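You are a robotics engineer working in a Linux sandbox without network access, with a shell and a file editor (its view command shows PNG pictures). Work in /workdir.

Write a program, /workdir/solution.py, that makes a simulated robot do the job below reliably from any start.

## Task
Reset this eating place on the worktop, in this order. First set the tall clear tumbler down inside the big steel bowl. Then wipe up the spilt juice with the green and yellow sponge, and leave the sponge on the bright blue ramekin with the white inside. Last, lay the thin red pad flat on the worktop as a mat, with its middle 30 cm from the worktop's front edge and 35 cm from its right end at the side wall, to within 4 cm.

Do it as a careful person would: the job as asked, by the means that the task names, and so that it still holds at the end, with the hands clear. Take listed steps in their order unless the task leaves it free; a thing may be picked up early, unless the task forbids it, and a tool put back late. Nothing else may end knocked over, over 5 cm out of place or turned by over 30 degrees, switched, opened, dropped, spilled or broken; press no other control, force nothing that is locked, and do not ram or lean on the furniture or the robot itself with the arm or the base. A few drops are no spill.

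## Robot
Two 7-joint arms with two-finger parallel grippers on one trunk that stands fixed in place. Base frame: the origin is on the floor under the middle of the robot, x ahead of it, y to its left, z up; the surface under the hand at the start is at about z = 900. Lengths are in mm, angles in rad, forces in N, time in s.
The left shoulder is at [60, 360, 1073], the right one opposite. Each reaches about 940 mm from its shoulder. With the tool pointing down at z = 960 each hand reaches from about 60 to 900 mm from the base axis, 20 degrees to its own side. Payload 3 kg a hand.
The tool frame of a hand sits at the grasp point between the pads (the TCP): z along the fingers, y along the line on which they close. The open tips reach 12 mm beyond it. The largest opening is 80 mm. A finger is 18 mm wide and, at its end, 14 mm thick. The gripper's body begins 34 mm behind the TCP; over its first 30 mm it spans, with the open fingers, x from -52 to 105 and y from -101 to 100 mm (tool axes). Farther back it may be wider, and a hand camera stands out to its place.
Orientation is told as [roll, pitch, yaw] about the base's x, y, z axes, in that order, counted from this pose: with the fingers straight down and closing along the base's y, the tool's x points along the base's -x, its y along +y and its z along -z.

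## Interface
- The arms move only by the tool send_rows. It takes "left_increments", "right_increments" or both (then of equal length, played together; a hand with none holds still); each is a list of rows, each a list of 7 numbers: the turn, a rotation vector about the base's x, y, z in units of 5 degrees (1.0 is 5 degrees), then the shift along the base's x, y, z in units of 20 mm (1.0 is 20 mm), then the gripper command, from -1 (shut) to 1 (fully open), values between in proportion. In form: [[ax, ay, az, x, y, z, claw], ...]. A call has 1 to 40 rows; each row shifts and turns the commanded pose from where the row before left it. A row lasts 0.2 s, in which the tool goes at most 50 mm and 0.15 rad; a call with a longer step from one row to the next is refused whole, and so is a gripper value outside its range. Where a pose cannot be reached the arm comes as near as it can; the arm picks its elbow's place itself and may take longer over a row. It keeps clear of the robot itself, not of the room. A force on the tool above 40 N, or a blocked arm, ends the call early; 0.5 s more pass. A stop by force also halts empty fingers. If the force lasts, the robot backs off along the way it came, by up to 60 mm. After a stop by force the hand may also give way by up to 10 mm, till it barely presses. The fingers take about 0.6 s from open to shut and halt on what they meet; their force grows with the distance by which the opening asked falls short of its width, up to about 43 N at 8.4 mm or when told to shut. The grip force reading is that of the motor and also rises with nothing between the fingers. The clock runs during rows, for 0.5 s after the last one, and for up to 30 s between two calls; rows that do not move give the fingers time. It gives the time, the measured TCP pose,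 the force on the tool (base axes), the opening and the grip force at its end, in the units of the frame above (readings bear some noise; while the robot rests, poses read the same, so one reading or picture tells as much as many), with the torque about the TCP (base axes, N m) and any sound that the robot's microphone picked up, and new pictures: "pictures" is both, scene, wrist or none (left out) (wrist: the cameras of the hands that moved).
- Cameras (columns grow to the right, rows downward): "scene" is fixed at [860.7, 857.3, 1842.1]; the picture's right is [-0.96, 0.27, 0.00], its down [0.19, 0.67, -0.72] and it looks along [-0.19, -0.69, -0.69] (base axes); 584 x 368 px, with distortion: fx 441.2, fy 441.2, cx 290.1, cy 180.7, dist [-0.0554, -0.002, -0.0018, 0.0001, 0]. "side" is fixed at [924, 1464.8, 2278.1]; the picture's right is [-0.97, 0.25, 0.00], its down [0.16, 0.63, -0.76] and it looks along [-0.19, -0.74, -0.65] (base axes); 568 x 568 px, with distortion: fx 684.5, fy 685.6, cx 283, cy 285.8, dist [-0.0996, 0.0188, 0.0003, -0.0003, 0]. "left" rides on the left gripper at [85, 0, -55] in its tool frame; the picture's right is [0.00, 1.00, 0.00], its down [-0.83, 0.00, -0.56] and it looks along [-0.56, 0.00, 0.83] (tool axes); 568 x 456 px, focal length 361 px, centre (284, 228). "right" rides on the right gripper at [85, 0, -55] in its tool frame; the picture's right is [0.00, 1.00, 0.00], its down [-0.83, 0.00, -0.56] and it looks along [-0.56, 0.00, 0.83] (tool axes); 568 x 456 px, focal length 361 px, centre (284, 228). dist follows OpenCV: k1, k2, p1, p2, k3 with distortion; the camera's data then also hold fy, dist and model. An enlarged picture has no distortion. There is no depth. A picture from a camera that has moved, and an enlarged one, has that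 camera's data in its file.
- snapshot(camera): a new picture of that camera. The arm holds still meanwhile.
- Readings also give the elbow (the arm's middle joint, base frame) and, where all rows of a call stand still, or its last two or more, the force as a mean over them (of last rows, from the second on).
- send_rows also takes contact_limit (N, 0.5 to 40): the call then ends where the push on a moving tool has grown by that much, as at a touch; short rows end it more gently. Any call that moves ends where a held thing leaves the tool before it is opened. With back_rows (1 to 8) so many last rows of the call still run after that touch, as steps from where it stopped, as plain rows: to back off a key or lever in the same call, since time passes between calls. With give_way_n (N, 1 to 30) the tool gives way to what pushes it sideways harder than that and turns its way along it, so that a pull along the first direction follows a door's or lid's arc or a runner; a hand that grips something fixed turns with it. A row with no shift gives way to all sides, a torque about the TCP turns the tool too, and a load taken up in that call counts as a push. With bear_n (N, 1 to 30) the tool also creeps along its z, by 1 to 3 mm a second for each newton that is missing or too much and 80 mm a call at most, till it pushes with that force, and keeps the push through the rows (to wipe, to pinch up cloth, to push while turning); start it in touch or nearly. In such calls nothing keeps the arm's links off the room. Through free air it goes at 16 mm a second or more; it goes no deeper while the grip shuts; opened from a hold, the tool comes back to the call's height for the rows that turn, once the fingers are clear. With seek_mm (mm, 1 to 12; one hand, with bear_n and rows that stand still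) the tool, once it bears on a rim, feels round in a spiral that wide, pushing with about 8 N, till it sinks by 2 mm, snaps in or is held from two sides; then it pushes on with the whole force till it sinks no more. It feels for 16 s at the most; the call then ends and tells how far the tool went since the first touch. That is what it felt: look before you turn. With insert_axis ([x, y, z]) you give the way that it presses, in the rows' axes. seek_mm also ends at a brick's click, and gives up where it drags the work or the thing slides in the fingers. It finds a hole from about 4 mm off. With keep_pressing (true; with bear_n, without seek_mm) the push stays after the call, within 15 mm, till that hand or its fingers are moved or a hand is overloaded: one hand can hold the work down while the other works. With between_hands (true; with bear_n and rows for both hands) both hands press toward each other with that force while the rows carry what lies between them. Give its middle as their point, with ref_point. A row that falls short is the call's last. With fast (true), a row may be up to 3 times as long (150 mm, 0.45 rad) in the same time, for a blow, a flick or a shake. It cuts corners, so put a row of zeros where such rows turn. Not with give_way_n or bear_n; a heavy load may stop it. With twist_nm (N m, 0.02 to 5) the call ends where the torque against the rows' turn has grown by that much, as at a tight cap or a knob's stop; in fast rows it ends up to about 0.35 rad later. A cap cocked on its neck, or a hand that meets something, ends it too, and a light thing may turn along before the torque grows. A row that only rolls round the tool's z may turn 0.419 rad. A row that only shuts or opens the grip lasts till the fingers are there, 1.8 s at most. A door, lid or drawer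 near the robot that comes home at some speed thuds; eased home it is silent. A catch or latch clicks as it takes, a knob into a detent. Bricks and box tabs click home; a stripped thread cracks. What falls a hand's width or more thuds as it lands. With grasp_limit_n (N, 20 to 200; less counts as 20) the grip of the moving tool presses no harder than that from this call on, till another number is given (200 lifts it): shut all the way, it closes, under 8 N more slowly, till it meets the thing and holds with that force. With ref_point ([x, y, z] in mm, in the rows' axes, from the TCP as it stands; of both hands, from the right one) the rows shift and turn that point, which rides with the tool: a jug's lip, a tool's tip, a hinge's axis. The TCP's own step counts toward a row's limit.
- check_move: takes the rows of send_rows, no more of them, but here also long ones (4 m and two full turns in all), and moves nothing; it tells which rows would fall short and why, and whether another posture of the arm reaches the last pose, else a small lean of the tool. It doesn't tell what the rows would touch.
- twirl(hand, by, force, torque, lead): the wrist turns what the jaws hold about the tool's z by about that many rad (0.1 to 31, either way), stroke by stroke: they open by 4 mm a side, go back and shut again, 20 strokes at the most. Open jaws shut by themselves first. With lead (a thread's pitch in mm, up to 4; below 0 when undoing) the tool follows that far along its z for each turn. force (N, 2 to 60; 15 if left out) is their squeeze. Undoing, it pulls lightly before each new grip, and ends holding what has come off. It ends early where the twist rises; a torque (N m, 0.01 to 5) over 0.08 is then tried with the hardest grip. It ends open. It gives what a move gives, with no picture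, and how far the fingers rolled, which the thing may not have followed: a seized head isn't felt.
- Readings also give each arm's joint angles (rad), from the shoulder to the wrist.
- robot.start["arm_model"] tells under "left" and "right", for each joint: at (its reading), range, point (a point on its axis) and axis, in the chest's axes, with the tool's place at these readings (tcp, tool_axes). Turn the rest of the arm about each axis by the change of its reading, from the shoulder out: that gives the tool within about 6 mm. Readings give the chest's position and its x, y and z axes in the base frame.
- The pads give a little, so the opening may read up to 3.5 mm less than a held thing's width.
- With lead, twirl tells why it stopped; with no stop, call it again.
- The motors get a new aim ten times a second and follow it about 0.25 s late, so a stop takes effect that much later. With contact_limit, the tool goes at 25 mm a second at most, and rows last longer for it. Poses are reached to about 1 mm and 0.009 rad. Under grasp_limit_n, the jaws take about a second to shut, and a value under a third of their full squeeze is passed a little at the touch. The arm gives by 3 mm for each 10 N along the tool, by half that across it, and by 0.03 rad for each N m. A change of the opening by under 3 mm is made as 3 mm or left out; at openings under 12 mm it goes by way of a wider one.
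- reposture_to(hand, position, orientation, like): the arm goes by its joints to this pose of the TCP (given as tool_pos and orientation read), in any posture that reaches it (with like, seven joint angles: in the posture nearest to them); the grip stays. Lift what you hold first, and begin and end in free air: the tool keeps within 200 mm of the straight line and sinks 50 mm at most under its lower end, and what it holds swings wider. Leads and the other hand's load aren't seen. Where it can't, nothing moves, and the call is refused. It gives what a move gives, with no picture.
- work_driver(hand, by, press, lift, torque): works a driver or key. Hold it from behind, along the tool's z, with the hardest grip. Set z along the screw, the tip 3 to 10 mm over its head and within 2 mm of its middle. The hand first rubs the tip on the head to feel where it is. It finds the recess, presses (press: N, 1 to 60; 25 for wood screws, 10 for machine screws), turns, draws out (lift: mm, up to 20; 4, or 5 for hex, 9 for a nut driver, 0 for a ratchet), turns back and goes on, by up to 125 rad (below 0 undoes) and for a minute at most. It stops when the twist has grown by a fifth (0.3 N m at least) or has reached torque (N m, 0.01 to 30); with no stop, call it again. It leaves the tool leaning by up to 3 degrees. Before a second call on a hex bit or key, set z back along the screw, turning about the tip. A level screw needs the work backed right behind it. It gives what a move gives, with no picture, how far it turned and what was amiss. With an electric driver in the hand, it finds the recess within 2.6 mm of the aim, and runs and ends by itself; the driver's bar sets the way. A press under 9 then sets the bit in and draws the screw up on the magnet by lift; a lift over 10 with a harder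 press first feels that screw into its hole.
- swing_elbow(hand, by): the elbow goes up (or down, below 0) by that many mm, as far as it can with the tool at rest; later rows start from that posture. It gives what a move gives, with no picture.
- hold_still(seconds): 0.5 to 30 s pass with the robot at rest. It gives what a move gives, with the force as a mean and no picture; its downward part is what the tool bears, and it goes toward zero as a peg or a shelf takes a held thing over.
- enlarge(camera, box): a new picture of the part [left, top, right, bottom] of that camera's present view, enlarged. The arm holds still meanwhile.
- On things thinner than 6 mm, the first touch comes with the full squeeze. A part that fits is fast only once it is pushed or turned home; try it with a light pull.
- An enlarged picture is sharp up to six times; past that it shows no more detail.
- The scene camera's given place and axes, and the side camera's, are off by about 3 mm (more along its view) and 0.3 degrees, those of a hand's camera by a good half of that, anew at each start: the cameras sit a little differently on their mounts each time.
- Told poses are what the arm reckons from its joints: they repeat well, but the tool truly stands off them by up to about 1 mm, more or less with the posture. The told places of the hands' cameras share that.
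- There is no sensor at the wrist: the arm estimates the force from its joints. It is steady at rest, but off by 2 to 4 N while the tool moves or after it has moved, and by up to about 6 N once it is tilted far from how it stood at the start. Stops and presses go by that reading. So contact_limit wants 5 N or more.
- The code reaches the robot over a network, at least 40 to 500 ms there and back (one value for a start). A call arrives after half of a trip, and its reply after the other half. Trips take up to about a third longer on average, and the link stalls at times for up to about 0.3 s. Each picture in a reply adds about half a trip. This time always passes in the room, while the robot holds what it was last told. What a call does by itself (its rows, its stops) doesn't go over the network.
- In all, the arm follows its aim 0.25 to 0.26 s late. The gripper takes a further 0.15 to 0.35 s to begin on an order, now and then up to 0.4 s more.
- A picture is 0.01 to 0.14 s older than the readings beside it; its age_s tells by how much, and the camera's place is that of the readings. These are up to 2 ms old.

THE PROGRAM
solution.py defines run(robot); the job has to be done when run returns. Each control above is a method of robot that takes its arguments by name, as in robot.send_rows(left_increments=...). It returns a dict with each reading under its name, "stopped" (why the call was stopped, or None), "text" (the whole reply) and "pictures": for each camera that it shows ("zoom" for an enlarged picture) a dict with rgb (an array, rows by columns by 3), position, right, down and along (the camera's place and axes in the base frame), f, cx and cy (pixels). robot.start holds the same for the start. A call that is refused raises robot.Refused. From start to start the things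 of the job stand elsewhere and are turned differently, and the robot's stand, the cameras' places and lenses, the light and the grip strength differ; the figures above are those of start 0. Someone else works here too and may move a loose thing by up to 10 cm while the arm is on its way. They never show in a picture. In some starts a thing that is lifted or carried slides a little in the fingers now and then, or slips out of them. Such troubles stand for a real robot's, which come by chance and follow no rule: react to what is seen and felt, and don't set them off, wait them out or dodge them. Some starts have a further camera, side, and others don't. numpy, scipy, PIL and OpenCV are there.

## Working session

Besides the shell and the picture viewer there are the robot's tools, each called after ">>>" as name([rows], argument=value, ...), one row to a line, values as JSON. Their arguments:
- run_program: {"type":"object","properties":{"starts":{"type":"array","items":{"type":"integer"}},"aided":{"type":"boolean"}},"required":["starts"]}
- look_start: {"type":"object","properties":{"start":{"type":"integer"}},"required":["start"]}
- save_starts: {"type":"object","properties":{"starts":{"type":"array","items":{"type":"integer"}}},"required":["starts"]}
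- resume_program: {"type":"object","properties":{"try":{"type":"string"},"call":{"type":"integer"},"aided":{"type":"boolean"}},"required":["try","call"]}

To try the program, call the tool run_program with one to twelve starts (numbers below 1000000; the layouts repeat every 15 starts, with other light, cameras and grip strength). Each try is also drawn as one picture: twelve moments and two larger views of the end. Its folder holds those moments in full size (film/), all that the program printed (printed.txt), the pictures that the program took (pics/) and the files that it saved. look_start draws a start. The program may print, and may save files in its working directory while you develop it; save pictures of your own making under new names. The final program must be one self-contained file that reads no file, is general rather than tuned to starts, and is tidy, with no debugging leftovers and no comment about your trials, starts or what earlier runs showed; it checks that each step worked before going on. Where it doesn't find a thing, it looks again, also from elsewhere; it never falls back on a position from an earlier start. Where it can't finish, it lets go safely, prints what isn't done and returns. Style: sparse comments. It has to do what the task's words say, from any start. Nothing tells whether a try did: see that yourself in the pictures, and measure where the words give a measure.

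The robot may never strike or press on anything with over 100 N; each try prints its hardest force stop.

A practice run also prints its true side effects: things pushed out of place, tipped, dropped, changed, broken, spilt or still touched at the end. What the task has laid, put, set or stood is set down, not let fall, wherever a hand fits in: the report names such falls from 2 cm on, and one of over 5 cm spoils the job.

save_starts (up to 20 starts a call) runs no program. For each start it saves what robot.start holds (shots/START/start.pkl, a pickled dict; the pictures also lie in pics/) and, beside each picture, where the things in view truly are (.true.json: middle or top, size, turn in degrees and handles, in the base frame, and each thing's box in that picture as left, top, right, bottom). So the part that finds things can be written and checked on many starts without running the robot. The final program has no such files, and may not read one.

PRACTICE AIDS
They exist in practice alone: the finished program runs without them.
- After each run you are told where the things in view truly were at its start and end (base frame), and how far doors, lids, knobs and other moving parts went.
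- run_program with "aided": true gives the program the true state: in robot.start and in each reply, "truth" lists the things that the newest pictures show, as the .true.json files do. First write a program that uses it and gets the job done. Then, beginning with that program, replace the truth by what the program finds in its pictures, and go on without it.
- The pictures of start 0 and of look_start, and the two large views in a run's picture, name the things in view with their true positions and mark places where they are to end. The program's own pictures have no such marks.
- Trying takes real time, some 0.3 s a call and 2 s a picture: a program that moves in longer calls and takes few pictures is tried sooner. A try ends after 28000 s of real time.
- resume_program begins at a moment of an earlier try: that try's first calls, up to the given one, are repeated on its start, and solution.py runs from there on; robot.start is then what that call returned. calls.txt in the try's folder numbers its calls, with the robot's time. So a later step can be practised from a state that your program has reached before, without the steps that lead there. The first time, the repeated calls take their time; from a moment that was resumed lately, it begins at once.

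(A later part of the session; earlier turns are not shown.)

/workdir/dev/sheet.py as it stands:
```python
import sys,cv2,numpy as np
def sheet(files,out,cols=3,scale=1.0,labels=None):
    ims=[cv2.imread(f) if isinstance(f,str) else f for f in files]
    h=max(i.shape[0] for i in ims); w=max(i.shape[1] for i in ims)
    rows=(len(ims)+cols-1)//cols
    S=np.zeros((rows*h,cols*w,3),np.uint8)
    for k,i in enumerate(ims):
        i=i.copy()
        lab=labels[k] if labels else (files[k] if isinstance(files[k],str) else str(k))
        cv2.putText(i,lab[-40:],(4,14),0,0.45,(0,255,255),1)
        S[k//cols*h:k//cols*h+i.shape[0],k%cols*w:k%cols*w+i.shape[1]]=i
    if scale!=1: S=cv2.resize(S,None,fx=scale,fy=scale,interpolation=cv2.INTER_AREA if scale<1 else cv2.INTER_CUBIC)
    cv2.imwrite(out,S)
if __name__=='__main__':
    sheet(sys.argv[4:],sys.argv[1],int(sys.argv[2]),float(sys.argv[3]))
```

View /workdir/dev/a.png

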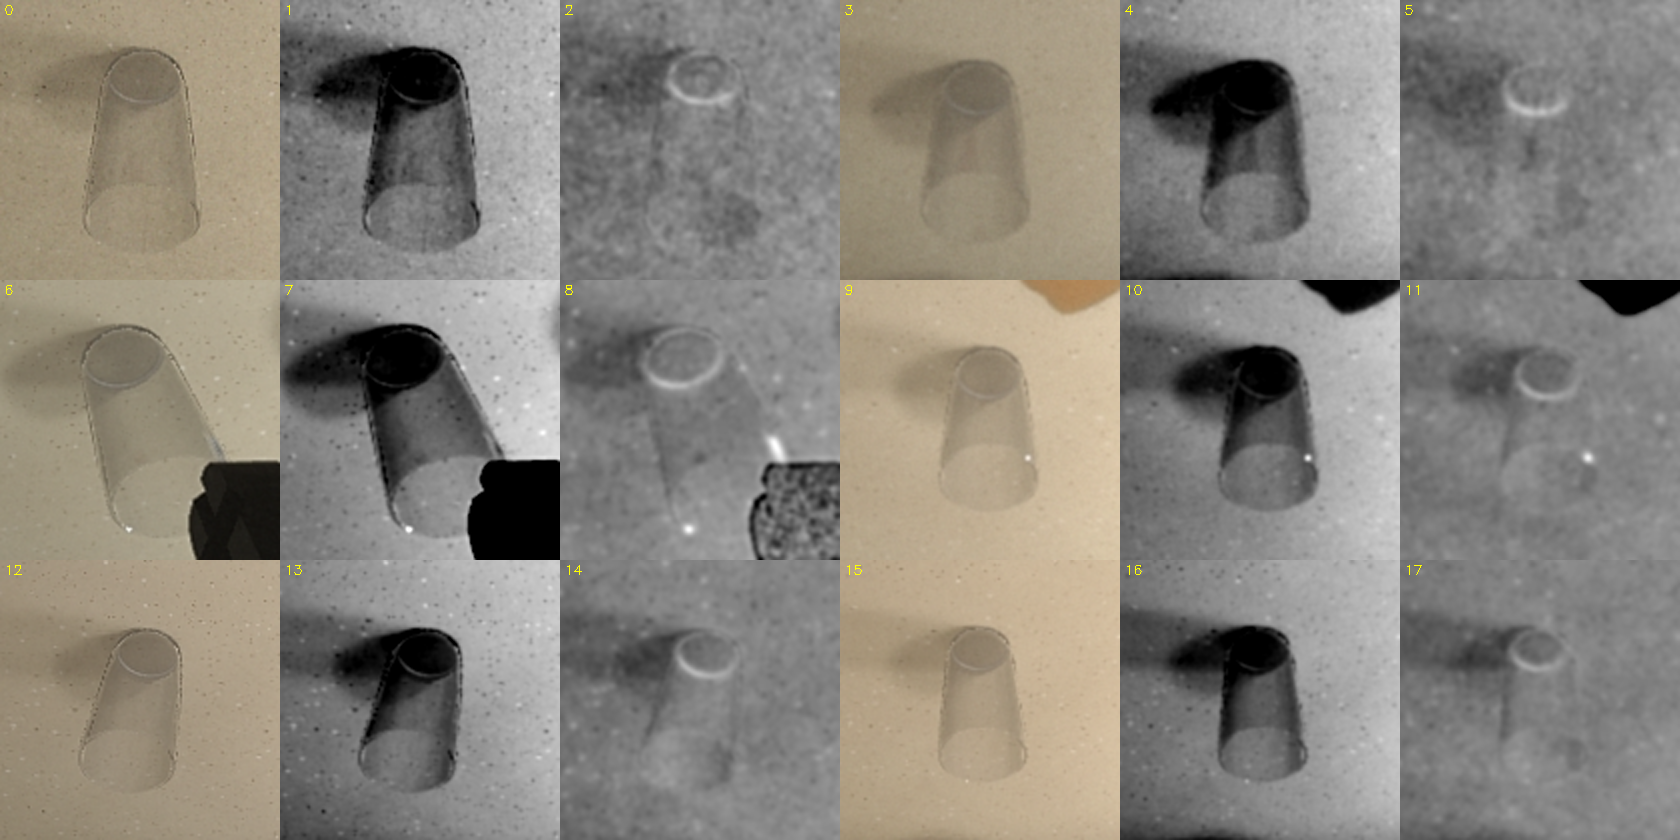

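View /workdir/dev/b.png

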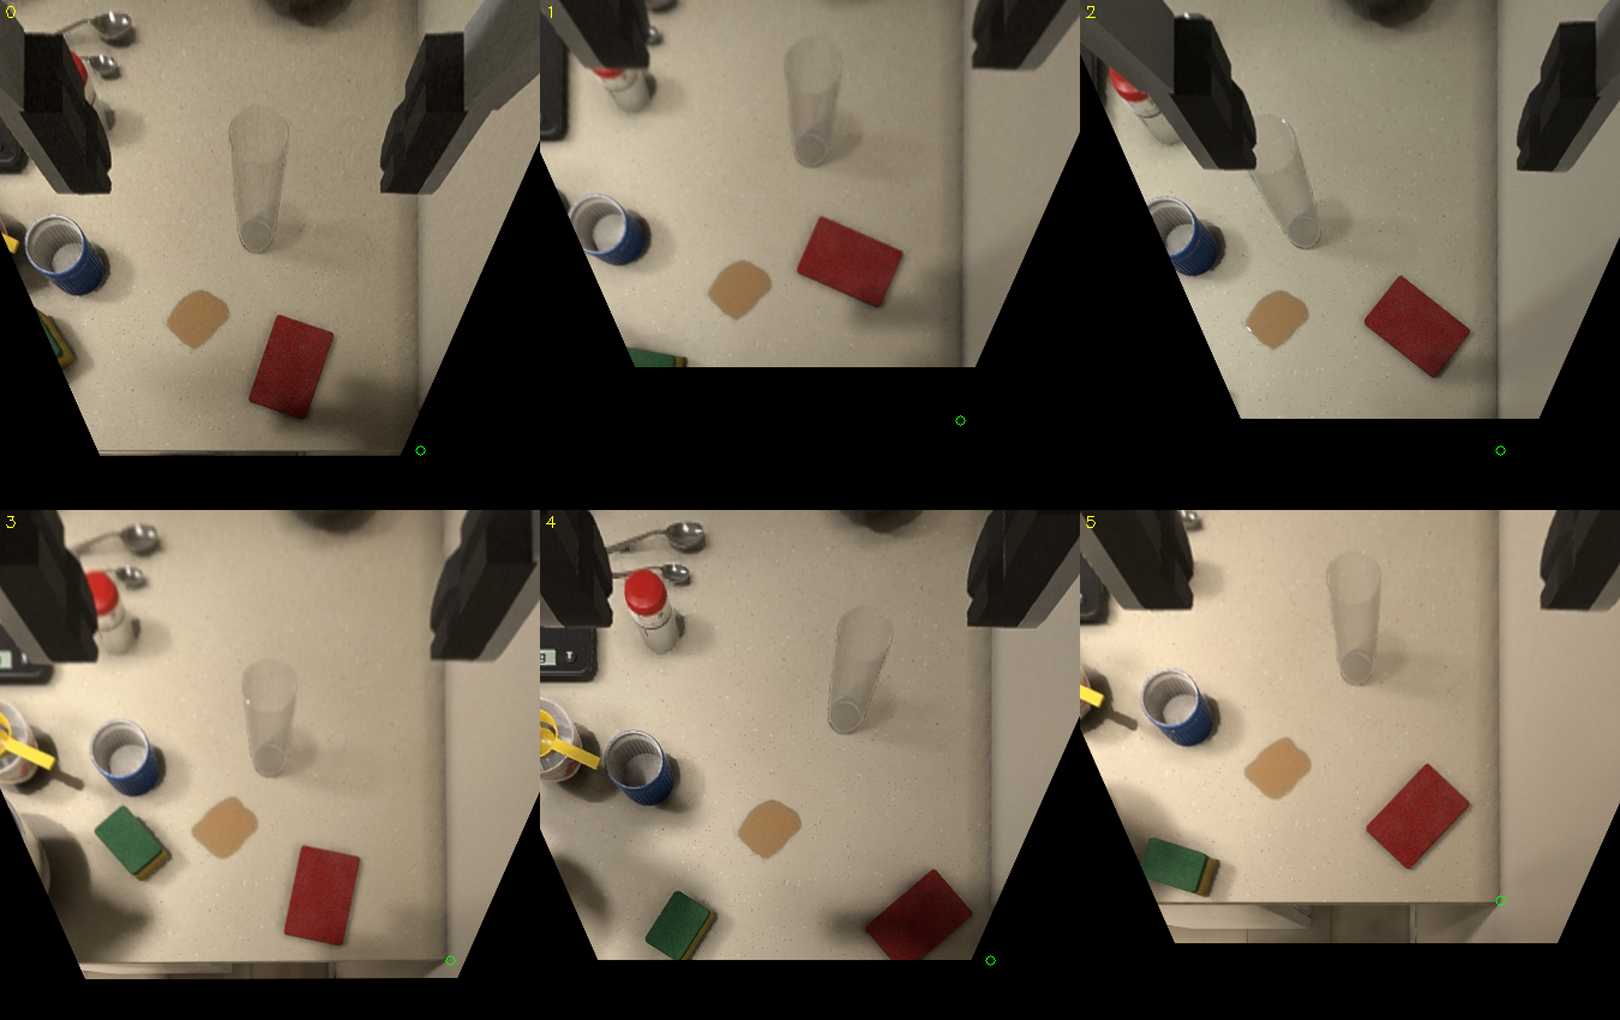

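```bash
cd /workdir; cat > dev/base2.py <<'E'
import numpy as np, cv2, time, pickle
from scipy.spatial.transform import Rotation as Rot
R0=np.diag([-1.,1,-1]); SH=np.array([60,-360,1073.])
def axes(p): return Rot.from_rotvec([p[4],-p[3],0],degrees=True).as_matrix()@Rot.from_euler('z',p[5],degrees=True).as_matrix()@R0
def unit(a): return np.array([np.cos(np.radians(a)),np.sin(np.radians(a))])
def bearing(v): return np.degrees(np.arctan2(v[1],v[0]))
def mk(xy,z,az=0,tilt=0,yaw=0): return np.array([xy[0],xy[1],z,*(tilt*unit(az)),yaw],float)
def stretch(p):
    z=axes(p)[:,2]; d=p[:3]-207*z-SH; s=d-z*(d@z); return np.linalg.norm(d-88*s/np.linalg.norm(s))
class A:
    def __init__(s,robot):
        s.r=robot; s.last=robot.start; s.g={'left':1,'right':1}; s.yaw={'left':0,'right':0}
        s.truth={}; s.note(robot.start); s.n=0
    def note(s,o):
        if 'left_tool_pos' in o: s.last=o
        for t in o.get('truth') or []: s.truth[t['name']]=t
        return o
    def pose(s,h='right'):
        M=Rot.from_euler('xyz',s.last[h+'_orientation']).as_matrix(); d=-M[:,2]
        t=np.degrees(np.arctan2(np.hypot(d[0],d[1]),-d[2])); l=t*unit(bearing(d))
        Y=Rot.from_rotvec([l[1],-l[0],0],degrees=True).as_matrix().T@M
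        y=bearing(Y[:,0]); y=s.yaw[h]+(y-s.yaw[h]+180)%360-180
        return np.array([*s.last[h+'_tool_pos'],*l,y])
    def rows(s,h,way,step=40,g=None,turn=7.5):
        p=s.pose(h); out=[]; g=s.g[h] if g is None else g
        for q in way:
            q=np.array(q,float); d=q-p
            n=int(max(1,np.ceil(np.linalg.norm(d[:3])/step),np.ceil((np.linalg.norm(d[3:5])+abs(d[5]))/turn)))
            for k in range(n):
                rv=Rot.from_matrix(axes(p+d*(k+1)/n)@axes(p+d*k/n).T).as_rotvec(degrees=True)
                out.append([*(rv/5),*(d[:3]/20/n),g])
            p=q
        s.next=p[5]
        return [[float(v) for v in r] for r in out]
    def send(s,h,rows,pictures='none',**k):
        for i in range(0,len(rows),40):
            t=time.time()
            o=s.note(s.r.send_rows(**{h+'_increments':rows[i:i+40]},pictures='none',**k))
            s.g[h]=rows[-1][6]
            if o['stopped']: break
        return o
    def show(s,h,o):
        print(f"t={o['t']}",h,s.pose(h).round(1),'F',o[h+'_force'],'w',o[h+'_gripper_width'],'gf',o[h+'_finger_force'],'q',o[h+'_joint angles'],'el',o[h+'_elbow'],(o['stopped'] or '')[:90],{k:v for k,v in o.items() if not k.startswith(('left_','right_','chest','stopped','right j','left j')) and k not in('t','text','stopped','pictures','truth','arm_model')})
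    def go(s,*way,h='right',step=40,g=None,**k):
        rows=s.rows(h,way,step,g); s.yaw[h]=s.next
        o=s.send(h,rows,**k); s.show(h,o); return o
    def rel(s,d,h='right',**k): return s.go(s.pose(h)+np.r_[d,np.zeros(6-len(d))],h=h,**k)
    def grip(s,w,n=1,h='right',**k):
        o=s.send(h,[[0,0,0,0,0,0,w/40-1]]*n,**k); s.show(h,o); return o
    def snap(s,c,name=None,box=None):
        o=s.note(s.r.snapshot(camera=c) if box is None else s.r.enlarge(camera=c,box=box))
        p=list(o['pictures'].values())[0]
        if name:
            cv2.imwrite(name+'.png',p['rgb'][...,::-1]); pickle.dump(dict(p,truth=dict(s.truth),pose={h:s.pose(h) for h in('left','right')}),open(name+'.pkl','wb'))
        return p
    def t(s,*names):
        for n in names: print('   ',{k:v for k,v in s.truth[n].items() if k not in('box','size')})
np.set_printoptions(suppress=True,linewidth=200)
E
cat > dev/e3.py <<'E'
def run(robot):
    a=A(robot); T=a.truth; G='cut glass tumbler'
    a.go([380,430,1330,0,0,0],h='left')
    a.go([450,-280,1330,0,0,0]); a.snap('right','t0')
    g=np.array(T[G]['centre'][:2]); b=np.array(T['steel mixing bowl']['centre'][:2])
    az=bearing(g-SH[:2])
    for tilt in range(35,70,5):
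        h=(39-4-35*np.sin(np.radians(tilt)))/np.cos(np.radians(tilt)); h=min(max(h,9),16)
        p=mk(g,1018-h,az,tilt,az+180); p[:3]-=4*axes(p)[:,2]
        if stretch(p+[0,0,30,0,0,0])<712: break
    print(tilt,h,stretch(p))
    pre=p.copy(); pre[:3]-=70*axes(p)[:,2]
    far=p.copy(); far[:3]-=200*axes(p)[:,2]
    a.go(far); a.snap('right','t1')
    a.go(pre); a.snap('right','t2'); a.t(G)
    a.go(p,step=5,contact_limit=6); a.snap('right','t3'); a.snap('scene','t3s'); a.t(G)
    a.grip(0,grasp_limit_n=30); a.snap('right','t4'); a.t(G)
    azb=bearing(b-SH[:2])
    up=p.copy(); up[2]+=30; a.go(up,step=10); a.snap('right','t5'); a.t(G)
    mid=p.copy(); mid[2]+=135; mid[:2]-=60*unit(az)
    q=mk(b,p[2]+6,azb,tilt,azb+180); q[:3]-=4*axes(q)[:,2]; q[2]=p[2]+6
    hov=q+[0,0,130,0,0,0]
    a.go(mid,hov,step=25); a.snap('right','t6'); a.snap('left','t6l'); a.snap('scene','t6s'); a.t(G)
    a.go(q+[0,0,15,0,0,0],step=15); a.snap('right','t7'); a.t(G)
    a.go(q-[0,0,10,0,0,0],step=2,contact_limit=5); a.snap('right','t8'); a.t(G)
    a.grip(80); a.snap('right','t9'); a.t(G)
    q=a.pose(); q[:3]-=80*axes(q)[:,2]
    a.go(q,step=15); a.snap('right','t10'); a.t(G,'steel mixing bowl')
    a.rel([0,0,100]); a.snap('right','t11'); a.snap('left','t11l'); a.snap('scene','t11s'); a.t(G)
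E
cat dev/base2.py dev/e3.py > solution.py
```

```text
(no output)
```

>>> run_program(starts=[14,0,11], aided=true)

```text
start 14: the program ran to its end; ended at 39 s after 30 calls; force stops 0; side effects: sponge was laid on the spill, not wiped over it; picture: runs/004_start14/film.png
truly, at the start (base frame, mm): cut glass tumbler middle [959.0, -193.0, 959.0], turned -116.0 degrees; steel mixing bowl middle [598.0, 156.0, 953.0], turned 4.0 degrees; sponge middle [587.0, -32.0, 916.0]; ramekin middle [791.0, -42.0, 923.0], turned 90.0 degrees; scouring pad middle [816.0, -328.0, 905.0], turned 12.0 degrees; right end of the worktop top [1065.0, -320.0, 900.0], turned -90.0 degrees; oil bottle cap middle [920.0, 285.0, 1113.0], turned -80.0 degrees; yellow egg separator middle [820.0, 138.0, 944.0], turned -115.0 degrees
truly, at the end (base frame, mm): cut glass tumbler middle [579.0, 169.0, 962.0], turned -130.0 degrees; steel mixing bowl middle [597.0, 157.0, 953.0], turned 4.0 degrees; sponge middle [587.0, -32.0, 916.0]; ramekin middle [791.0, -42.0, 923.0], turned 90.0 degrees; scouring pad middle [816.0, -328.0, 905.0], turned 12.0 degrees; right end of the worktop top [1065.0, -320.0, 900.0], turned -90.0 degrees; yellow egg separator middle [820.0, 138.0, 944.0], turned -115.0 degrees; clean floral bowl middle [830.0, 160.0, 928.0], turned -90.0 degrees; salt pot middle [800.0, 285.0, 920.0], turned -90.0 degrees; oil bottle cap middle [920.0, 285.0, 1113.0], turned -80.0 degrees; oil bottle middle [920.0, 285.0, 1009.0], turned -80.0 degrees; lemon juice jug middle [815.0, 395.0, 940.0], turned 110.0 degrees
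truly, parts that move: dial turns from 0 (shut) to 355 (open) degrees: 0 at the start, 0 to 0 on the way, 0 at the end; kitchen scale tare button slides from 0 (shut) to 2 (open) mm: -0 at the start, -0 to -0 on the way, -0 at the end
63, -0.003, 0.88, 0.019, 0.419, -3.147] el [371.0, -302.1, 1155.0]  {}
    {'name': 'cut glass tumbler', 'centre': [953.0, -155.0, 962.0], 'yaw': -149.0, 'tilt': 7, 'foot_top_z': [897.0, 1026.0]}
t=20.9 right [ 957.3 -194.4 1034.6   44.8    7.9  190.6] F [0.6, 0.7, -2.2] w 5.7 gf 25.2 q [0.188, 1.028, -0.012, 0.878, 0.002, 0.445, -3.14] el [368.1, -302.1, 1165.9]  {}
    {'name': 'cut glass tumbler', 'centre': [956.0, -167.0, 983.0], 'yaw': -148.0, 'tilt': 4, 'foot_top_z': [921.0, 1044.0]}
t=26.7 right [ 594.9  153.8 1143.7   32.2   31.   223.9] F [0.5, -0.1, -2.2] w 5.7 gf 25.2 q [0.576, 0.269, 0.194, 1.847, -0.138, 0.251, -3.046] el [187.0, -258.0, 1356.0]  {}
    {'name': 'cut glass tumbler', 'centre': [578.0, 176.0, 1092.0], 'yaw': -115.0, 'tilt': 4, 'foot_top_z': [1031.0, 1153.0]}
t=29.7 right [ 596.   154.9 1027.3   32.3   31.3  223.8] F [-0.2, 0.9, -1.9] w 5.7 gf 25.0 q [0.648, 0.431, 0.093, 1.929, -0.26, 0.0, -2.93] el [220.1, -228.9, 1326.0]  {}
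    {'name': 'cut glass tumbler', 'centre': [579.0, 177.0, 976.0], 'yaw': -115.0, 'tilt': 4, 'foot_top_z': [915.0, 1037.0]}
t=32.3 right [ 596.5  152.8 1015.3   32.3   31.4  223.9] F [0.4, 0.3, 2.6] w 5.7 gf 25.1 q [0.658, 0.449, 0.075, 1.932, -0.274, -0.024, -2.918] el [223.0, -226.1, 1322.1] stopped in row 8 (right hand): the force on the tool changed by as much as was asked; the  {}
    {'name': 'cut glass tumbler', 'centre': [579.0, 176.0, 964.0], 'yaw': -115.0, 'tilt': 4, 'foot_top_z': [903.0, 1025.0]}
t=34.0 right [ 595.5  153.6 1016.    32.4   31.3  223.9] F [0.4, -0.2, 1.8] w 79.3 gf 0.1 q [0.667, 0.447, 0.066, 1.936, -0.276, -0.026, -2.913] el [222.0, -225.0, 1321.9]  {}
    {'name': 'cut glass tumbler', 'centre': [573.0, 171.0, 964.0], 'yaw': -131.0, 'tilt': 5, 'foot_top_z': [902.0, 1027.0]}
t=36.2 right [ 554.8  113.8 1071.8   32.5   31.2  223.9] F [-0.3, 0.1, 0.8] w 79.3 gf 0.1 q [0.555, 0.208, 0.182, 2.138, -0.25, 0.012, -2.943] el [174.9, -270.9, 1365.0]  {}
    {'name': 'cut glass tumbler', 'centre': [579.0, 169.0, 962.0], 'yaw': -130.0, 'tilt': 0, 'foot_top_z': [903.0, 1022.0]}
    {'name': 'steel mixing bowl', 'centre': [597.0, 157.0, 953.0], 'yaw': 4.0, 'tilt': 0, 'foot_top_z': [900.0, 1006.0]}
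t=37.8 right [ 555.   114.3 1172.3   32.4   31.2  223.9] F [0.2, -0.1, 0.2] w 79.3 gf 0.0 q [0.428, 0.075, 0.339, 2.037, -0.065, 0.248, -3.098] el [141.1, -293.0, 1381.9]  {}
    {'name': 'cut glass tumbler', 'centre': [579.0, 169.0, 962.0], 'yaw': -130.0, 'tilt': 0, 'foot_top_z': [903.0, 1022.0]}

start 0: the program ran to its end; ended at 44 s after 30 calls; force stops 0; side effects: sponge was laid on the spill, not wiped over it; picture: runs/004_start0/film.png
truly, at the start (base frame, mm): cut glass tumbler middle [756.0, -277.0, 959.0], turned 153.0 degrees; steel mixing bowl middle [508.0, 276.0, 953.0], turned -77.0 degrees; sponge middle [571.0, 74.0, 916.0]; ramekin middle [700.0, 20.0, 923.0], turned -90.0 degrees; scouring pad middle [537.0, -334.0, 905.0], turned 161.0 degrees; right end of the worktop top [965.0, -320.0, 900.0], turned -90.0 degrees; oil bottle cap middle [820.0, 285.0, 1113.0], turned -80.0 degrees; yellow egg separator middle [720.0, 138.0, 944.0], turned -115.0 degrees; oil bottle middle [820.0, 285.0, 1009.0], turned -80.0 degrees; clean floral bowl middle [730.0, 160.0, 928.0], turned -90.0 degrees; salt pot middle [700.0, 285.0, 920.0], turned -90.0 degrees; lemon juice jug middle [715.0, 395.0, 940.0], turned 110.0 degrees; kitchen scale tare button middle [884.0, 135.0, 919.0], slid to -0.0 (shut 0.0, open 2.0)
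truly, at the end (base frame, mm): cut glass tumbler middle [507.0, 276.0, 962.0], turned -159.0 degrees; steel mixing bowl middle [508.0, 276.0, 953.0], turned -77.0 degrees; sponge middle [571.0, 74.0, 916.0]; ramekin middle [700.0, 20.0, 923.0], turned -90.0 degrees; scouring pad middle [537.0, -334.0, 905.0], turned 161.0 degrees; right end of the worktop top [965.0, -320.0, 900.0], turned -90.0 degrees; salt pot middle [700.0, 285.0, 920.0], turned -90.0 degrees; yellow egg separator middle [720.0, 138.0, 944.0], turned -115.0 degrees; oil bottle cap middle [820.0, 285.0, 1113.0], turned -80.0 degrees; clean floral bowl middle [730.0, 160.0, 928.0], turned -90.0 degrees; lemon juice jug middle [715.0, 395.0, 940.0], turned 110.0 degrees; oil bottle middle [820.0, 285.0, 1009.0], turned -80.0 degrees
truly, parts that move: kitchen scale tare button slides from 0 (shut) to 2 (open) mm: -0 at the start, -0 to -0 on the way, -0 at the end; dial turns from 0 (shut) to 355 (open) degrees: 0 at the start, 0 to 0 on the way, 0 at the end
0.361, -0.333, 2.023, 0.394, 0.178, -3.426] el [236.9, -299.9, 1340.8]  {}
    {'name': 'cut glass tumbler', 'centre': [756.0, -277.0, 959.0], 'yaw': 153.0, 'tilt': 0, 'foot_top_z': [900.0, 1018.0]}
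t=22.3 right [ 754.3 -276.6 1034.4   34.7    4.1  186.9] F [0.4, -0.3, -1.9] w 68.6 gf 25.6 q [0.496, 0.314, -0.37, 2.011, 0.333, 0.239, -3.384] el [223.9, -305.0, 1350.1]  {}
    {'name': 'cut glass tumbler', 'centre': [756.0, -277.0, 989.0], 'yaw': 153.0, 'tilt': 0, 'foot_top_z': [929.0, 1048.0]}
t=29.4 right [ 506.3  274.3 1140.8   20.4   28.7  234.8] F [1.1, -0.5, -2.5] w 68.6 gf 25.8 q [0.972, 0.4, -0.017, 1.571, 0.007, 0.559, -3.143] el [172.8, -197.0, 1332.2]  {}
    {'name': 'cut glass tumbler', 'centre': [508.0, 276.0, 1095.0], 'yaw': -159.0, 'tilt': 0, 'foot_top_z': [1036.0, 1154.0]}
t=32.9 right [ 507.5  274.2 1026.4   20.1   28.8  235.2] F [0.3, 1.0, -0.3] w 68.6 gf 25.7 q [0.965, 0.515, -0.01, 1.693, 0.023, 0.321, -3.164] el [189.8, -172.9, 1306.9]  {}
    {'name': 'cut glass tumbler', 'centre': [509.0, 276.0, 981.0], 'yaw': -158.0, 'tilt': 0, 'foot_top_z': [921.0, 1040.0]}
t=36.8 right [ 506.1  274.6 1008.3   19.9   28.7  234.6] F [0.9, 1.3, 0.8] w 68.6 gf 25.9 q [0.962, 0.539, -0.003, 1.703, 0.016, 0.29, -3.15] el [194.0, -169.0, 1302.0] stopped in row 13 (right hand): the force on the tool changed by as much as was asked; the {}
    {'name': 'cut glass tumbler', 'centre': [507.0, 276.0, 963.0], 'yaw': -159.0, 'tilt': 0, 'foot_top_z': [903.0, 1022.0]}
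t=38.4 right [ 506.2  274.5 1008.3   19.9   28.7  234.6] F [1.0, 1.5, 0.7] w 79.7 gf 0.0 q [0.962, 0.539, -0.003, 1.703, 0.016, 0.29, -3.15] el [194.0, -169.0, 1302.0]  {}
    {'name': 'cut glass tumbler', 'centre': [507.0, 276.0, 962.0], 'yaw': -159.0, 'tilt': 0, 'foot_top_z': [903.0, 1022.0]}
t=40.8 right [ 479.5  236.6 1073.1   20.    28.5  234.6] F [1.1, 0.3, 0.5] w 79.7 gf 0.1 q [0.946, 0.319, 0.012, 1.866, -0.003, 0.349, -3.135] el [163.2, -215.0, 1346.9]  {}
    {'name': 'cut glass tumbler', 'centre': [507.0, 276.0, 962.0], 'yaw': -159.0, 'tilt': 0, 'foot_top_z': [903.0, 1022.0]}
    {'name': 'steel mixing bowl', 'centre': [508.0, 276.0, 953.0], 'yaw': -77.0, 'tilt': 0, 'foot_top_z': [900.0, 1006.0]}
t=42.6 right [ 479.6  236.2 1174.    19.9   28.3  234.7] F [0.7, 0.6, -0.3] w 79.7 gf 0.0 q [0.92, 0.229, 0.04, 1.726, -0.014, 0.581, -3.129] el [149.0, -236.9, 1361.9]  {}
    {'name': 'cut glass tumbler', 'centre': [507.0, 276.0, 962.0], 'yaw': -159.0, 'tilt': 0, 'foot_top_z': [903.0, 1022.0]}

start 11: the program ran to its end; ended at 53 s after 30 calls; force stops 0; side effects: sponge was laid on the spill, not wiped over it; picture: runs/004_start11/film.png
truly, at the start (base frame, mm): cut glass tumbler middle [889.0, -309.0, 959.0], turned -7.0 degrees; steel mixing bowl middle [615.0, 205.0, 953.0], turned 83.0 degrees; sponge middle [553.0, -23.0, 916.0]; ramekin middle [801.0, -28.0, 923.0], turned -127.0 degrees; scouring pad middle [641.0, -410.0, 905.0], turned -43.0 degrees; right end of the worktop top [1065.0, -320.0, 900.0], turned -90.0 degrees; oil bottle cap middle [920.0, 285.0, 1113.0], turned -80.0 degrees; yellow egg separator middle [820.0, 138.0, 944.0], turned -115.0 degrees
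truly, at the end (base frame, mm): cut glass tumbler middle [889.0, -309.0, 959.0], turned -4.0 degrees; steel mixing bowl middle [615.0, 205.0, 953.0], turned 83.0 degrees; sponge middle [553.0, -23.0, 916.0]; ramekin middle [801.0, -28.0, 923.0], turned -127.0 degrees; scouring pad middle [641.0, -410.0, 905.0], turned -43.0 degrees; right end of the worktop top [1065.0, -320.0, 900.0], turned -90.0 degrees; yellow egg separator middle [820.0, 138.0, 944.0], turned -115.0 degrees; clean floral bowl middle [830.0, 160.0, 928.0], turned -90.0 degrees; salt pot middle [800.0, 285.0, 920.0], turned -90.0 degrees; oil bottle cap middle [920.0, 285.0, 1113.0], turned -80.0 degrees; lemon juice jug middle [815.0, 395.0, 940.0], turned 110.0 degrees; oil bottle middle [920.0, 285.0, 1009.0], turned -80.0 degrees
truly, parts that move: dial turns from 0 (shut) to 355 (open) degrees: 0 at the start, 0 to 0 on the way, 0 at the end; kitchen scale tare button slides from 0 (shut) to 2 (open) mm: -0 at the start, -0 to -0 on the way, -0 at the end
2, 0.714, -0.075, 1.424, 0.112, 0.394, -3.213] el [328.1, -333.3, 1258.0]  {}
    {'name': 'cut glass tumbler', 'centre': [889.0, -309.0, 959.0], 'yaw': -7.0, 'tilt': 0, 'foot_top_z': [900.0, 1018.0]}
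t=25.8 right [ 887.  -308.7 1036.    35.1    2.1  183.6] F [0.5, 0.1, -0.3] w 20.1 gf 0.2 q [0.126, 0.675, -0.082, 1.401, 0.091, 0.456, -3.194] el [320.8, -334.1, 1267.9] stopped in row 4 (right hand): the held thing left the tool; the commanded pose is now the {}
    {'name': 'cut glass tumbler', 'centre': [889.0, -309.0, 959.0], 'yaw': -4.0, 'tilt': 0, 'foot_top_z': [900.0, 1018.0]}
t=33.3 right [ 612.4  202.4 1140.2   24.6   25.   225.3] F [1.4, 0.5, -2.0] w 0.0 gf 20.6 q [0.642, 0.449, 0.183, 1.503, -0.133, 0.586, -3.063] el [218.9, -221.8, 1322.0]  {}
    {'name': 'cut glass tumbler', 'centre': [889.0, -309.0, 959.0], 'yaw': -4.0, 'tilt': 0, 'foot_top_z': [900.0, 1018.0]}
t=38.0 right [ 614.2  203.1 1026.6   24.4   24.8  225.7] F [0.3, -1.2, -0.9] w 0.0 gf 20.2 q [0.642, 0.564, 0.171, 1.616, -0.197, 0.363, -3.019] el [242.0, -207.0, 1296.0]  {}
    {'name': 'cut glass tumbler', 'centre': [889.0, -309.0, 959.0], 'yaw': -4.0, 'tilt': 0, 'foot_top_z': [900.0, 1018.0]}
t=42.5 right [ 612.9  203.3 1002.8   24.4   24.8  225.7] F [0.0, -1.5, -0.8] w 0.0 gf 20.1 q [0.648, 0.595, 0.162, 1.634, -0.215, 0.318, -3.004] el [246.9, -202.0, 1289.1]  {}
    {'name': 'cut glass tumbler', 'centre': [889.0, -309.0, 959.0], 'yaw': -4.0, 'tilt': 0, 'foot_top_z': [900.0, 1018.0]}
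t=45.3 right [ 612.8  203.4 1002.4   24.5   25.3  225.7] F [-0.2, -1.6, -1.1] w 80.0 gf 0.2 q [0.644, 0.595, 0.164, 1.637, -0.215, 0.305, -3.002] el [246.9, -202.0, 1289.1]  {}
    {'name': 'cut glass tumbler', 'centre': [889.0, -309.0, 959.0], 'yaw': -4.0, 'tilt': 0, 'foot_top_z': [900.0, 1018.0]}
t=48.2 right [ 581.3  170.1 1067.    24.5   25.2  225.6] F [1.9, 0.4, -2.0] w 80.0 gf 0.0 q [0.613, 0.374, 0.19, 1.813, -0.15, 0.349, -3.044] el [206.9, -237.1, 1337.9]  {}
    {'name': 'cut glass tumbler', 'centre': [889.0, -309.0, 959.0], 'yaw': -4.0, 'tilt': 0, 'foot_top_z': [900.0, 1018.0]}
    {'name': 'steel mixing bowl', 'centre': [615.0, 205.0, 953.0], 'yaw': 83.0, 'tilt': 0, 'foot_top_z': [900.0, 1006.0]}
t=50.6 right [ 580.4  169.8 1167.7   24.5   25.1  225.6] F [0.1, 0.9, -2.1] w 80.0 gf 0.0 q [0.576, 0.281, 0.243, 1.682, -0.11, 0.574, -3.077] el [186.9, -254.1, 1354.1]  {}
    {'name': 'cut glass tumbler', 'centre': [889.0, -309.0, 959.0], 'yaw': -4.0, 'tilt': 0, 'foot_top_z': [900.0, 1018.0]}
```

```bash
cd /workdir; head -14 runs/004_start14/printed.txt | cut -c1-300; echo; head -14 runs/004_start11/printed.txt | cut -c1-300;  python3 dev/sheet.py dev/a.png 3 1 runs/004_start0/{t1,t2,t3,t6,t6l,t8,t10,t11,t11l}.png
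```

```text
t=3.0 left [ 380.4  429.6 1330.1   -0.    -0.     0. ] F [0.3, -2.0, -1.5] w 80.1 gf 0.2 q [0.01, -0.637, -0.133, 1.99, -0.08, 1.784, -0.115] el [-62.2, 371.9, 1375.9]  {}
t=4.2 right [ 450.6 -280.  1328.6    0.1    0.1    0. ] F [0.5, 0.3, 0.1] w 80.1 gf 0.0 q [0.103, -0.431, 0.07, 1.847, 0.031, 1.724, 0.171] el [2.0, -360.0, 1394.0]  {}
45 14.49747468305833 703.1718598201627
t=11.8 right [ 818.  -219.1 1147.5   44.4    8.3  190.6] F [0.1, 0.3, 1.2] w 80.1 gf 0.0 q [0.192, 0.347, -0.009, 1.719, 0.007, 0.286, -3.149] el [241.9, -325.0, 1341.8]  {}
t=13.5 right [ 907.2 -202.8 1056.3   44.4    8.2  190.5] F [0.3, 0.8, 1.3] w 80.1 gf 0.1 q [0.201, 0.749, -0.023, 1.312, 0.033, 0.293, -3.161] el [330.1, -307.1, 1247.9]  {}
    {'name': 'cut glass tumbler', 'centre': [930.0, -142.0, 959.0], 'yaw': -118.0, 'tilt': 0, 'foot_top_z': [900.0, 1018.0]}
t=17.4 right [ 956.7 -193.5 1008.4   44.2    8.6  190.6] F [-2.3, 0.7, 4.8] w 80.1 gf 0.1 q [0.187, 1.059, -0.005, 0.883, 0.017, 0.414, -3.152] el [371.1, -301.9, 1156.0]  {}
    {'name': 'cut glass tumbler', 'centre': [933.0, -139.0, 961.0], 'yaw': -117.0, 'tilt': 4, 'foot_top_z': [899.0, 1022.0]}
t=19.4 right [ 956.5 -192.4 1007.5   43.9    8.6  190.2] F [-0.5, 1.9, 3.4] w 7.0 gf 25.5 q [0.187, 1.063, -0.003, 0.88, 0.019, 0.419, -3.147] el [371.0, -302.1, 1155.0]  {}
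    {'name': 'cut glass tumbler', 'centre': [953.0, -155.0, 962.0], 'yaw': -149.0, 'tilt': 7, 'foot_top_z': [897.0, 1026.0]}
t=20.9 right [ 957.3 -194.4 1034.6   44.8    7.9  190.6] F [0.6, 0.7, -2.2] w 5.7 gf 25.2 q [0.188, 1.028, -0.012, 0.878, 0.002, 0.445, -3.14] el [368.1, -302.1, 1165.9]  {}
    {'name': 'cut glass tumbler', 'centre': [956.0, -167.0, 983.0], 'yaw': -148.0, 'tilt': 4, 'foot_top_z': [921.0, 1044.0]}
t=26.7 right [ 594.9  153.8 1143.7   32.2   31.   223.9] F [0.5, -0.1, -2.2] w 5.7 gf 25.2 q [0.576, 0.269, 0.194, 1.847, -0.138, 0.251, -3.046] el [187.0, -258.0, 1356.0]  {}
    {'name': 'cut glass tumbler', 'centre': [578.0, 176.0, 1092.0], 'yaw': -115.0, 'tilt': 4, 'foot_top_z': [1031.0, 1153.0]}

t=2.6 left [ 379.6  430.3 1330.2    0.1   -0.1   -0.1] F [-1.1, -1.2, 0.9] w 80.0 gf 0.1 q [0.108, -0.649, -0.192, 1.991, -0.115, 1.787, -0.073] el [-64.1, 389.0, 1374.0]  {}
t=4.1 right [ 449.2 -279.4 1329.9   -0.     0.    -0.1] F [-0.6, 1.1, -0.9] w 80.0 gf 0.0 q [0.019, -0.435, 0.131, 1.841, 0.054, 1.731, 0.148] el [0.8, -350.1, 1394.0]  {}
35 16 639.5234718265013
t=11.8 right [ 774.  -316.4 1168.5   34.8    2.3  183.9] F [1.5, 0.7, 0.0] w 80.0 gf 0.0 q [0.171, 0.19, -0.117, 1.798, 0.045, 0.548, -3.178] el [199.9, -346.1, 1367.9]  {}
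t=14.4 right [ 846.5 -310.9 1063.3   35.     1.8  183.2] F [0.0, 1.0, -0.5] w 80.0 gf 0.1 q [0.136, 0.51, -0.084, 1.604, 0.068, 0.419, -3.176] el [285.1, -335.8, 1309.0]  {}
    {'name': 'cut glass tumbler', 'centre': [889.0, -309.0, 959.0], 'yaw': -7.0, 'tilt': 0, 'foot_top_z': [900.0, 1018.0]}
t=19.1 right [ 887.2 -309.  1003.9   35.1    2.3  183.1] F [0.1, 0.3, -1.0] w 80.0 gf 0.1 q [0.127, 0.714, -0.082, 1.422, 0.112, 0.394, -3.203] el [328.1, -331.8, 1258.0]  {}
    {'name': 'cut glass tumbler', 'centre': [889.0, -309.0, 959.0], 'yaw': -7.0, 'tilt': 0, 'foot_top_z': [900.0, 1018.0]}
t=22.7 right [ 886.9 -309.4 1003.7   35.     2.5  183.6] F [0.4, 0.6, -1.5] w 68.8 gf 26.3 q [0.122, 0.714, -0.075, 1.424, 0.112, 0.394, -3.213] el [328.1, -333.3, 1258.0]  {}
    {'name': 'cut glass tumbler', 'centre': [889.0, -309.0, 959.0], 'yaw': -7.0, 'tilt': 0, 'foot_top_z': [900.0, 1018.0]}
t=25.8 right [ 887.  -308.7 1036.    35.1    2.1  183.6] F [0.5, 0.1, -0.3] w 20.1 gf 0.2 q [0.126, 0.675, -0.082, 1.401, 0.091, 0.456, -3.194] el [320.8, -334.1, 1267.9] stopped in row 4 (right hand): the held thing left the tool; the commanded pose is now the {}
    {'name': 'cut glass tumbler', 'centre': [889.0, -309.0, 959.0], 'yaw': -4.0, 'tilt': 0, 'foot_top_z': [900.0, 1018.0]}
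t=33.3 right [ 612.4  202.4 1140.2   24.6   25.   225.3] F [1.4, 0.5, -2.0] w 0.0 gf 20.6 q [0.642, 0.449, 0.183, 1.503, -0.133, 0.586, -3.063] el [218.9, -221.8, 1322.0]  {}
    {'name': 'cut glass tumbler', 'centre': [889.0, -309.0, 959.0], 'yaw': -4.0, 'tilt': 0, 'foot_top_z': [900.0, 1018.0]}
```

View /workdir/dev/a.png

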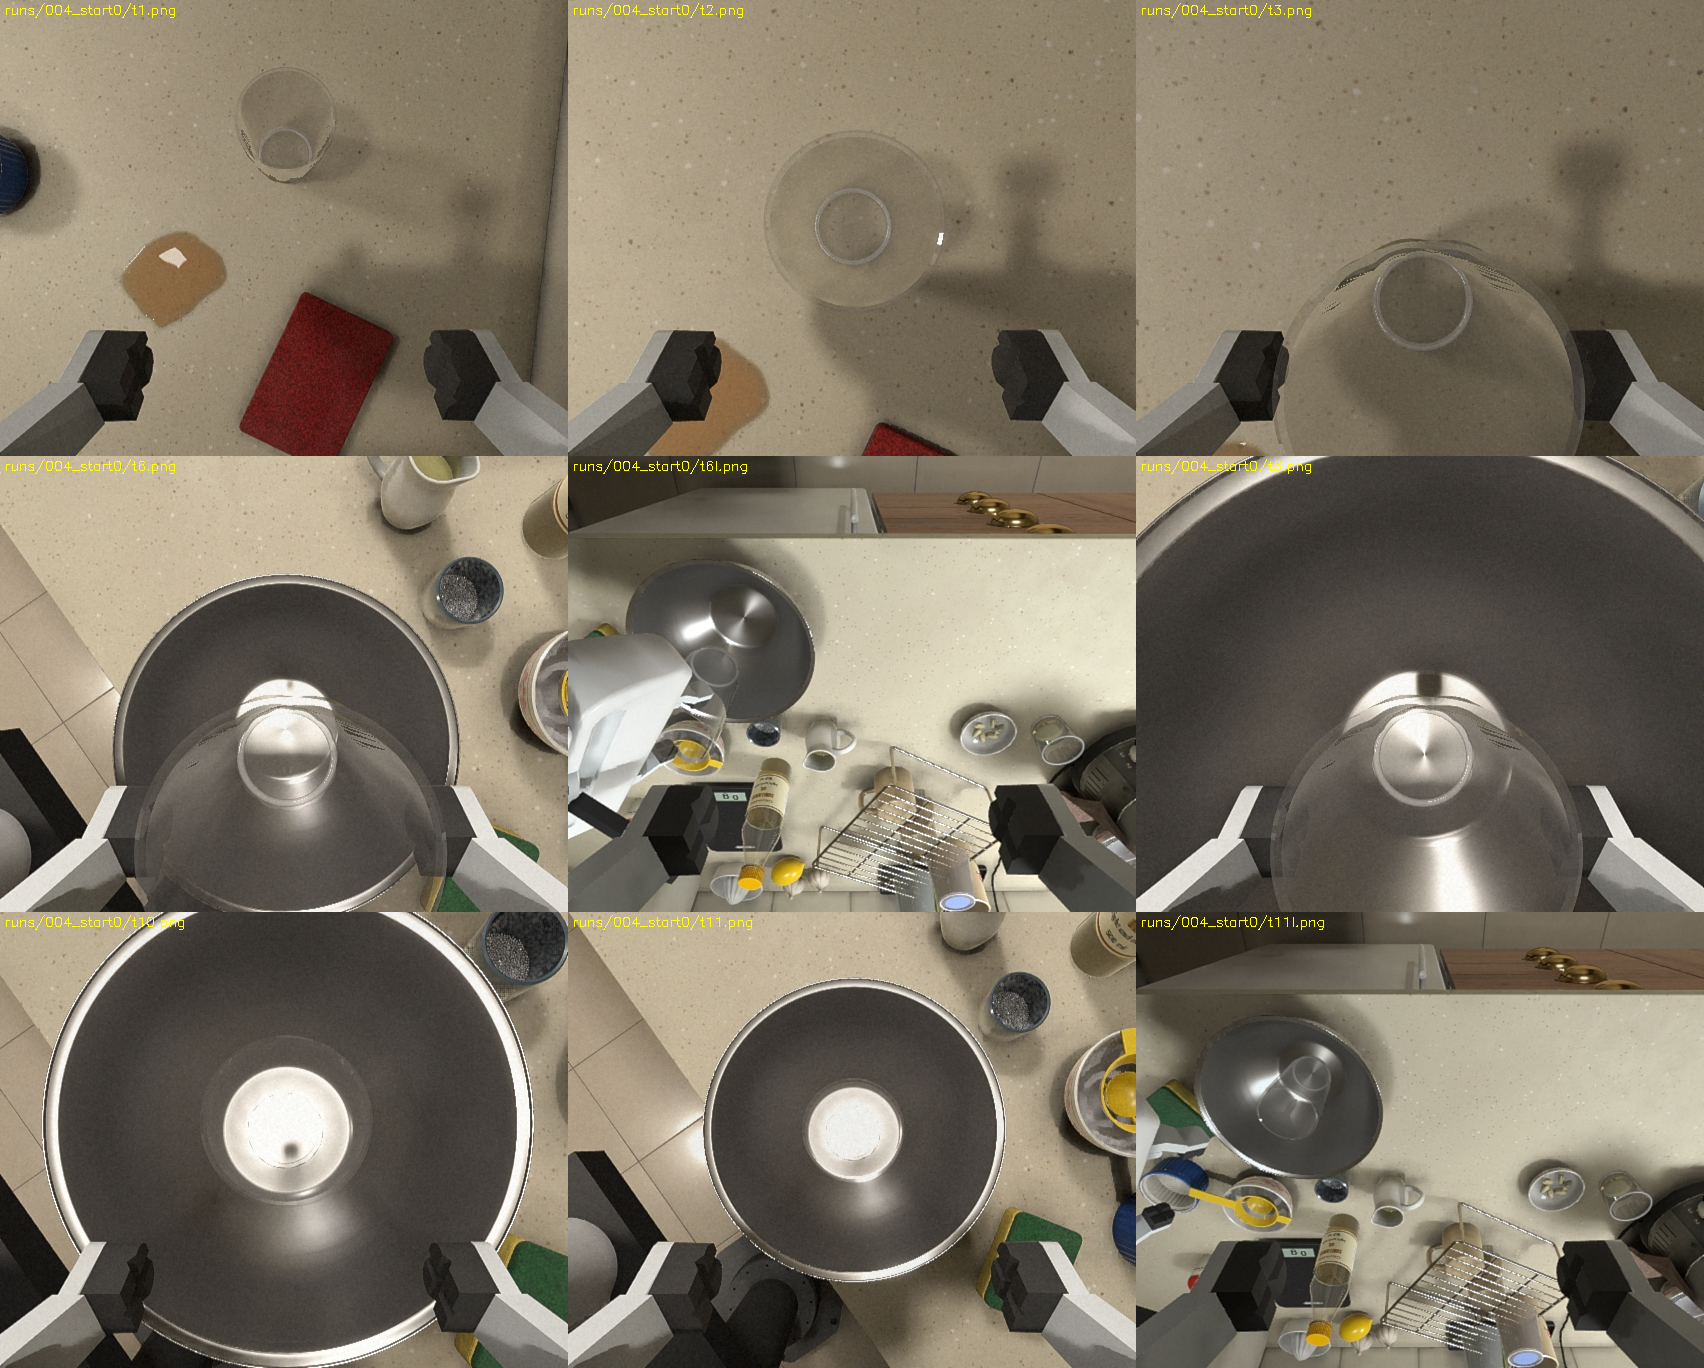

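```bash
cd /workdir; cat > dev/e4.py <<'E'
def run(robot):
    a=A(robot); T=a.truth
    a.go([380,430,1330,0,0,0],h='left')
    a.go([450,-280,1330,0,0,0]); a.snap('right')
    pad=T['scouring pad']; P=np.array(pad['centre'][:2])
    for w,F,d,tilt in((50,8,[0,-80],0),(50,14,[80,0],0),(0,8,[-80,0],0),(50,10,[0,-60],25),(70,5,[60,0],0)):
        a.snap('right'); P=np.array(T['scouring pad']['centre'][:2])
        a.go(mk(P,945,0,0,90) if not tilt else mk(P-[5,0],945,0,tilt,180),g=w/40-1)
        a.rel([0,0,-32],step=4,contact_limit=5)
        k=dict(bear_n=F) 
        if tilt: k['insert_axis']=[0,0,-1]
        try:
            a.grip(w,3,**k)
            a.snap('right'); a.t('scouring pad')
            a.rel([*d,0],step=8,**k)
        except robot.Refused as e: print('refused',e)
        a.snap('right'); a.t('scouring pad')
        a.rel([0,0,40])
    a.rel([0,0,150]); a.snap('right')
    S=np.array(T['sponge']['centre'][:2])
    for w,F,d,off in((30,5,[0,-60],0),(0,4,[0,40],0),(50,3,[0,-50],0)):
        S=np.array(T['sponge']['centre'][:2])
        a.go(mk(S,1060,90,20,90),g=w/40-1)
        a.go(mk(S+[0,-4],955,90,20,90))
        a.rel([0,0,-25],step=3,contact_limit=5); a.snap('right'); a.t('sponge')
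        a.rel([*d,0],step=6); a.snap('right',f'd{w}'); a.snap('scene',f'd{w}s'); a.t('sponge')
        a.rel([0,0,60]); a.snap('right'); a.t('sponge','steel mixing bowl')
E
cat dev/base2.py dev/e4.py > solution.py
```

```text
(no output)
```

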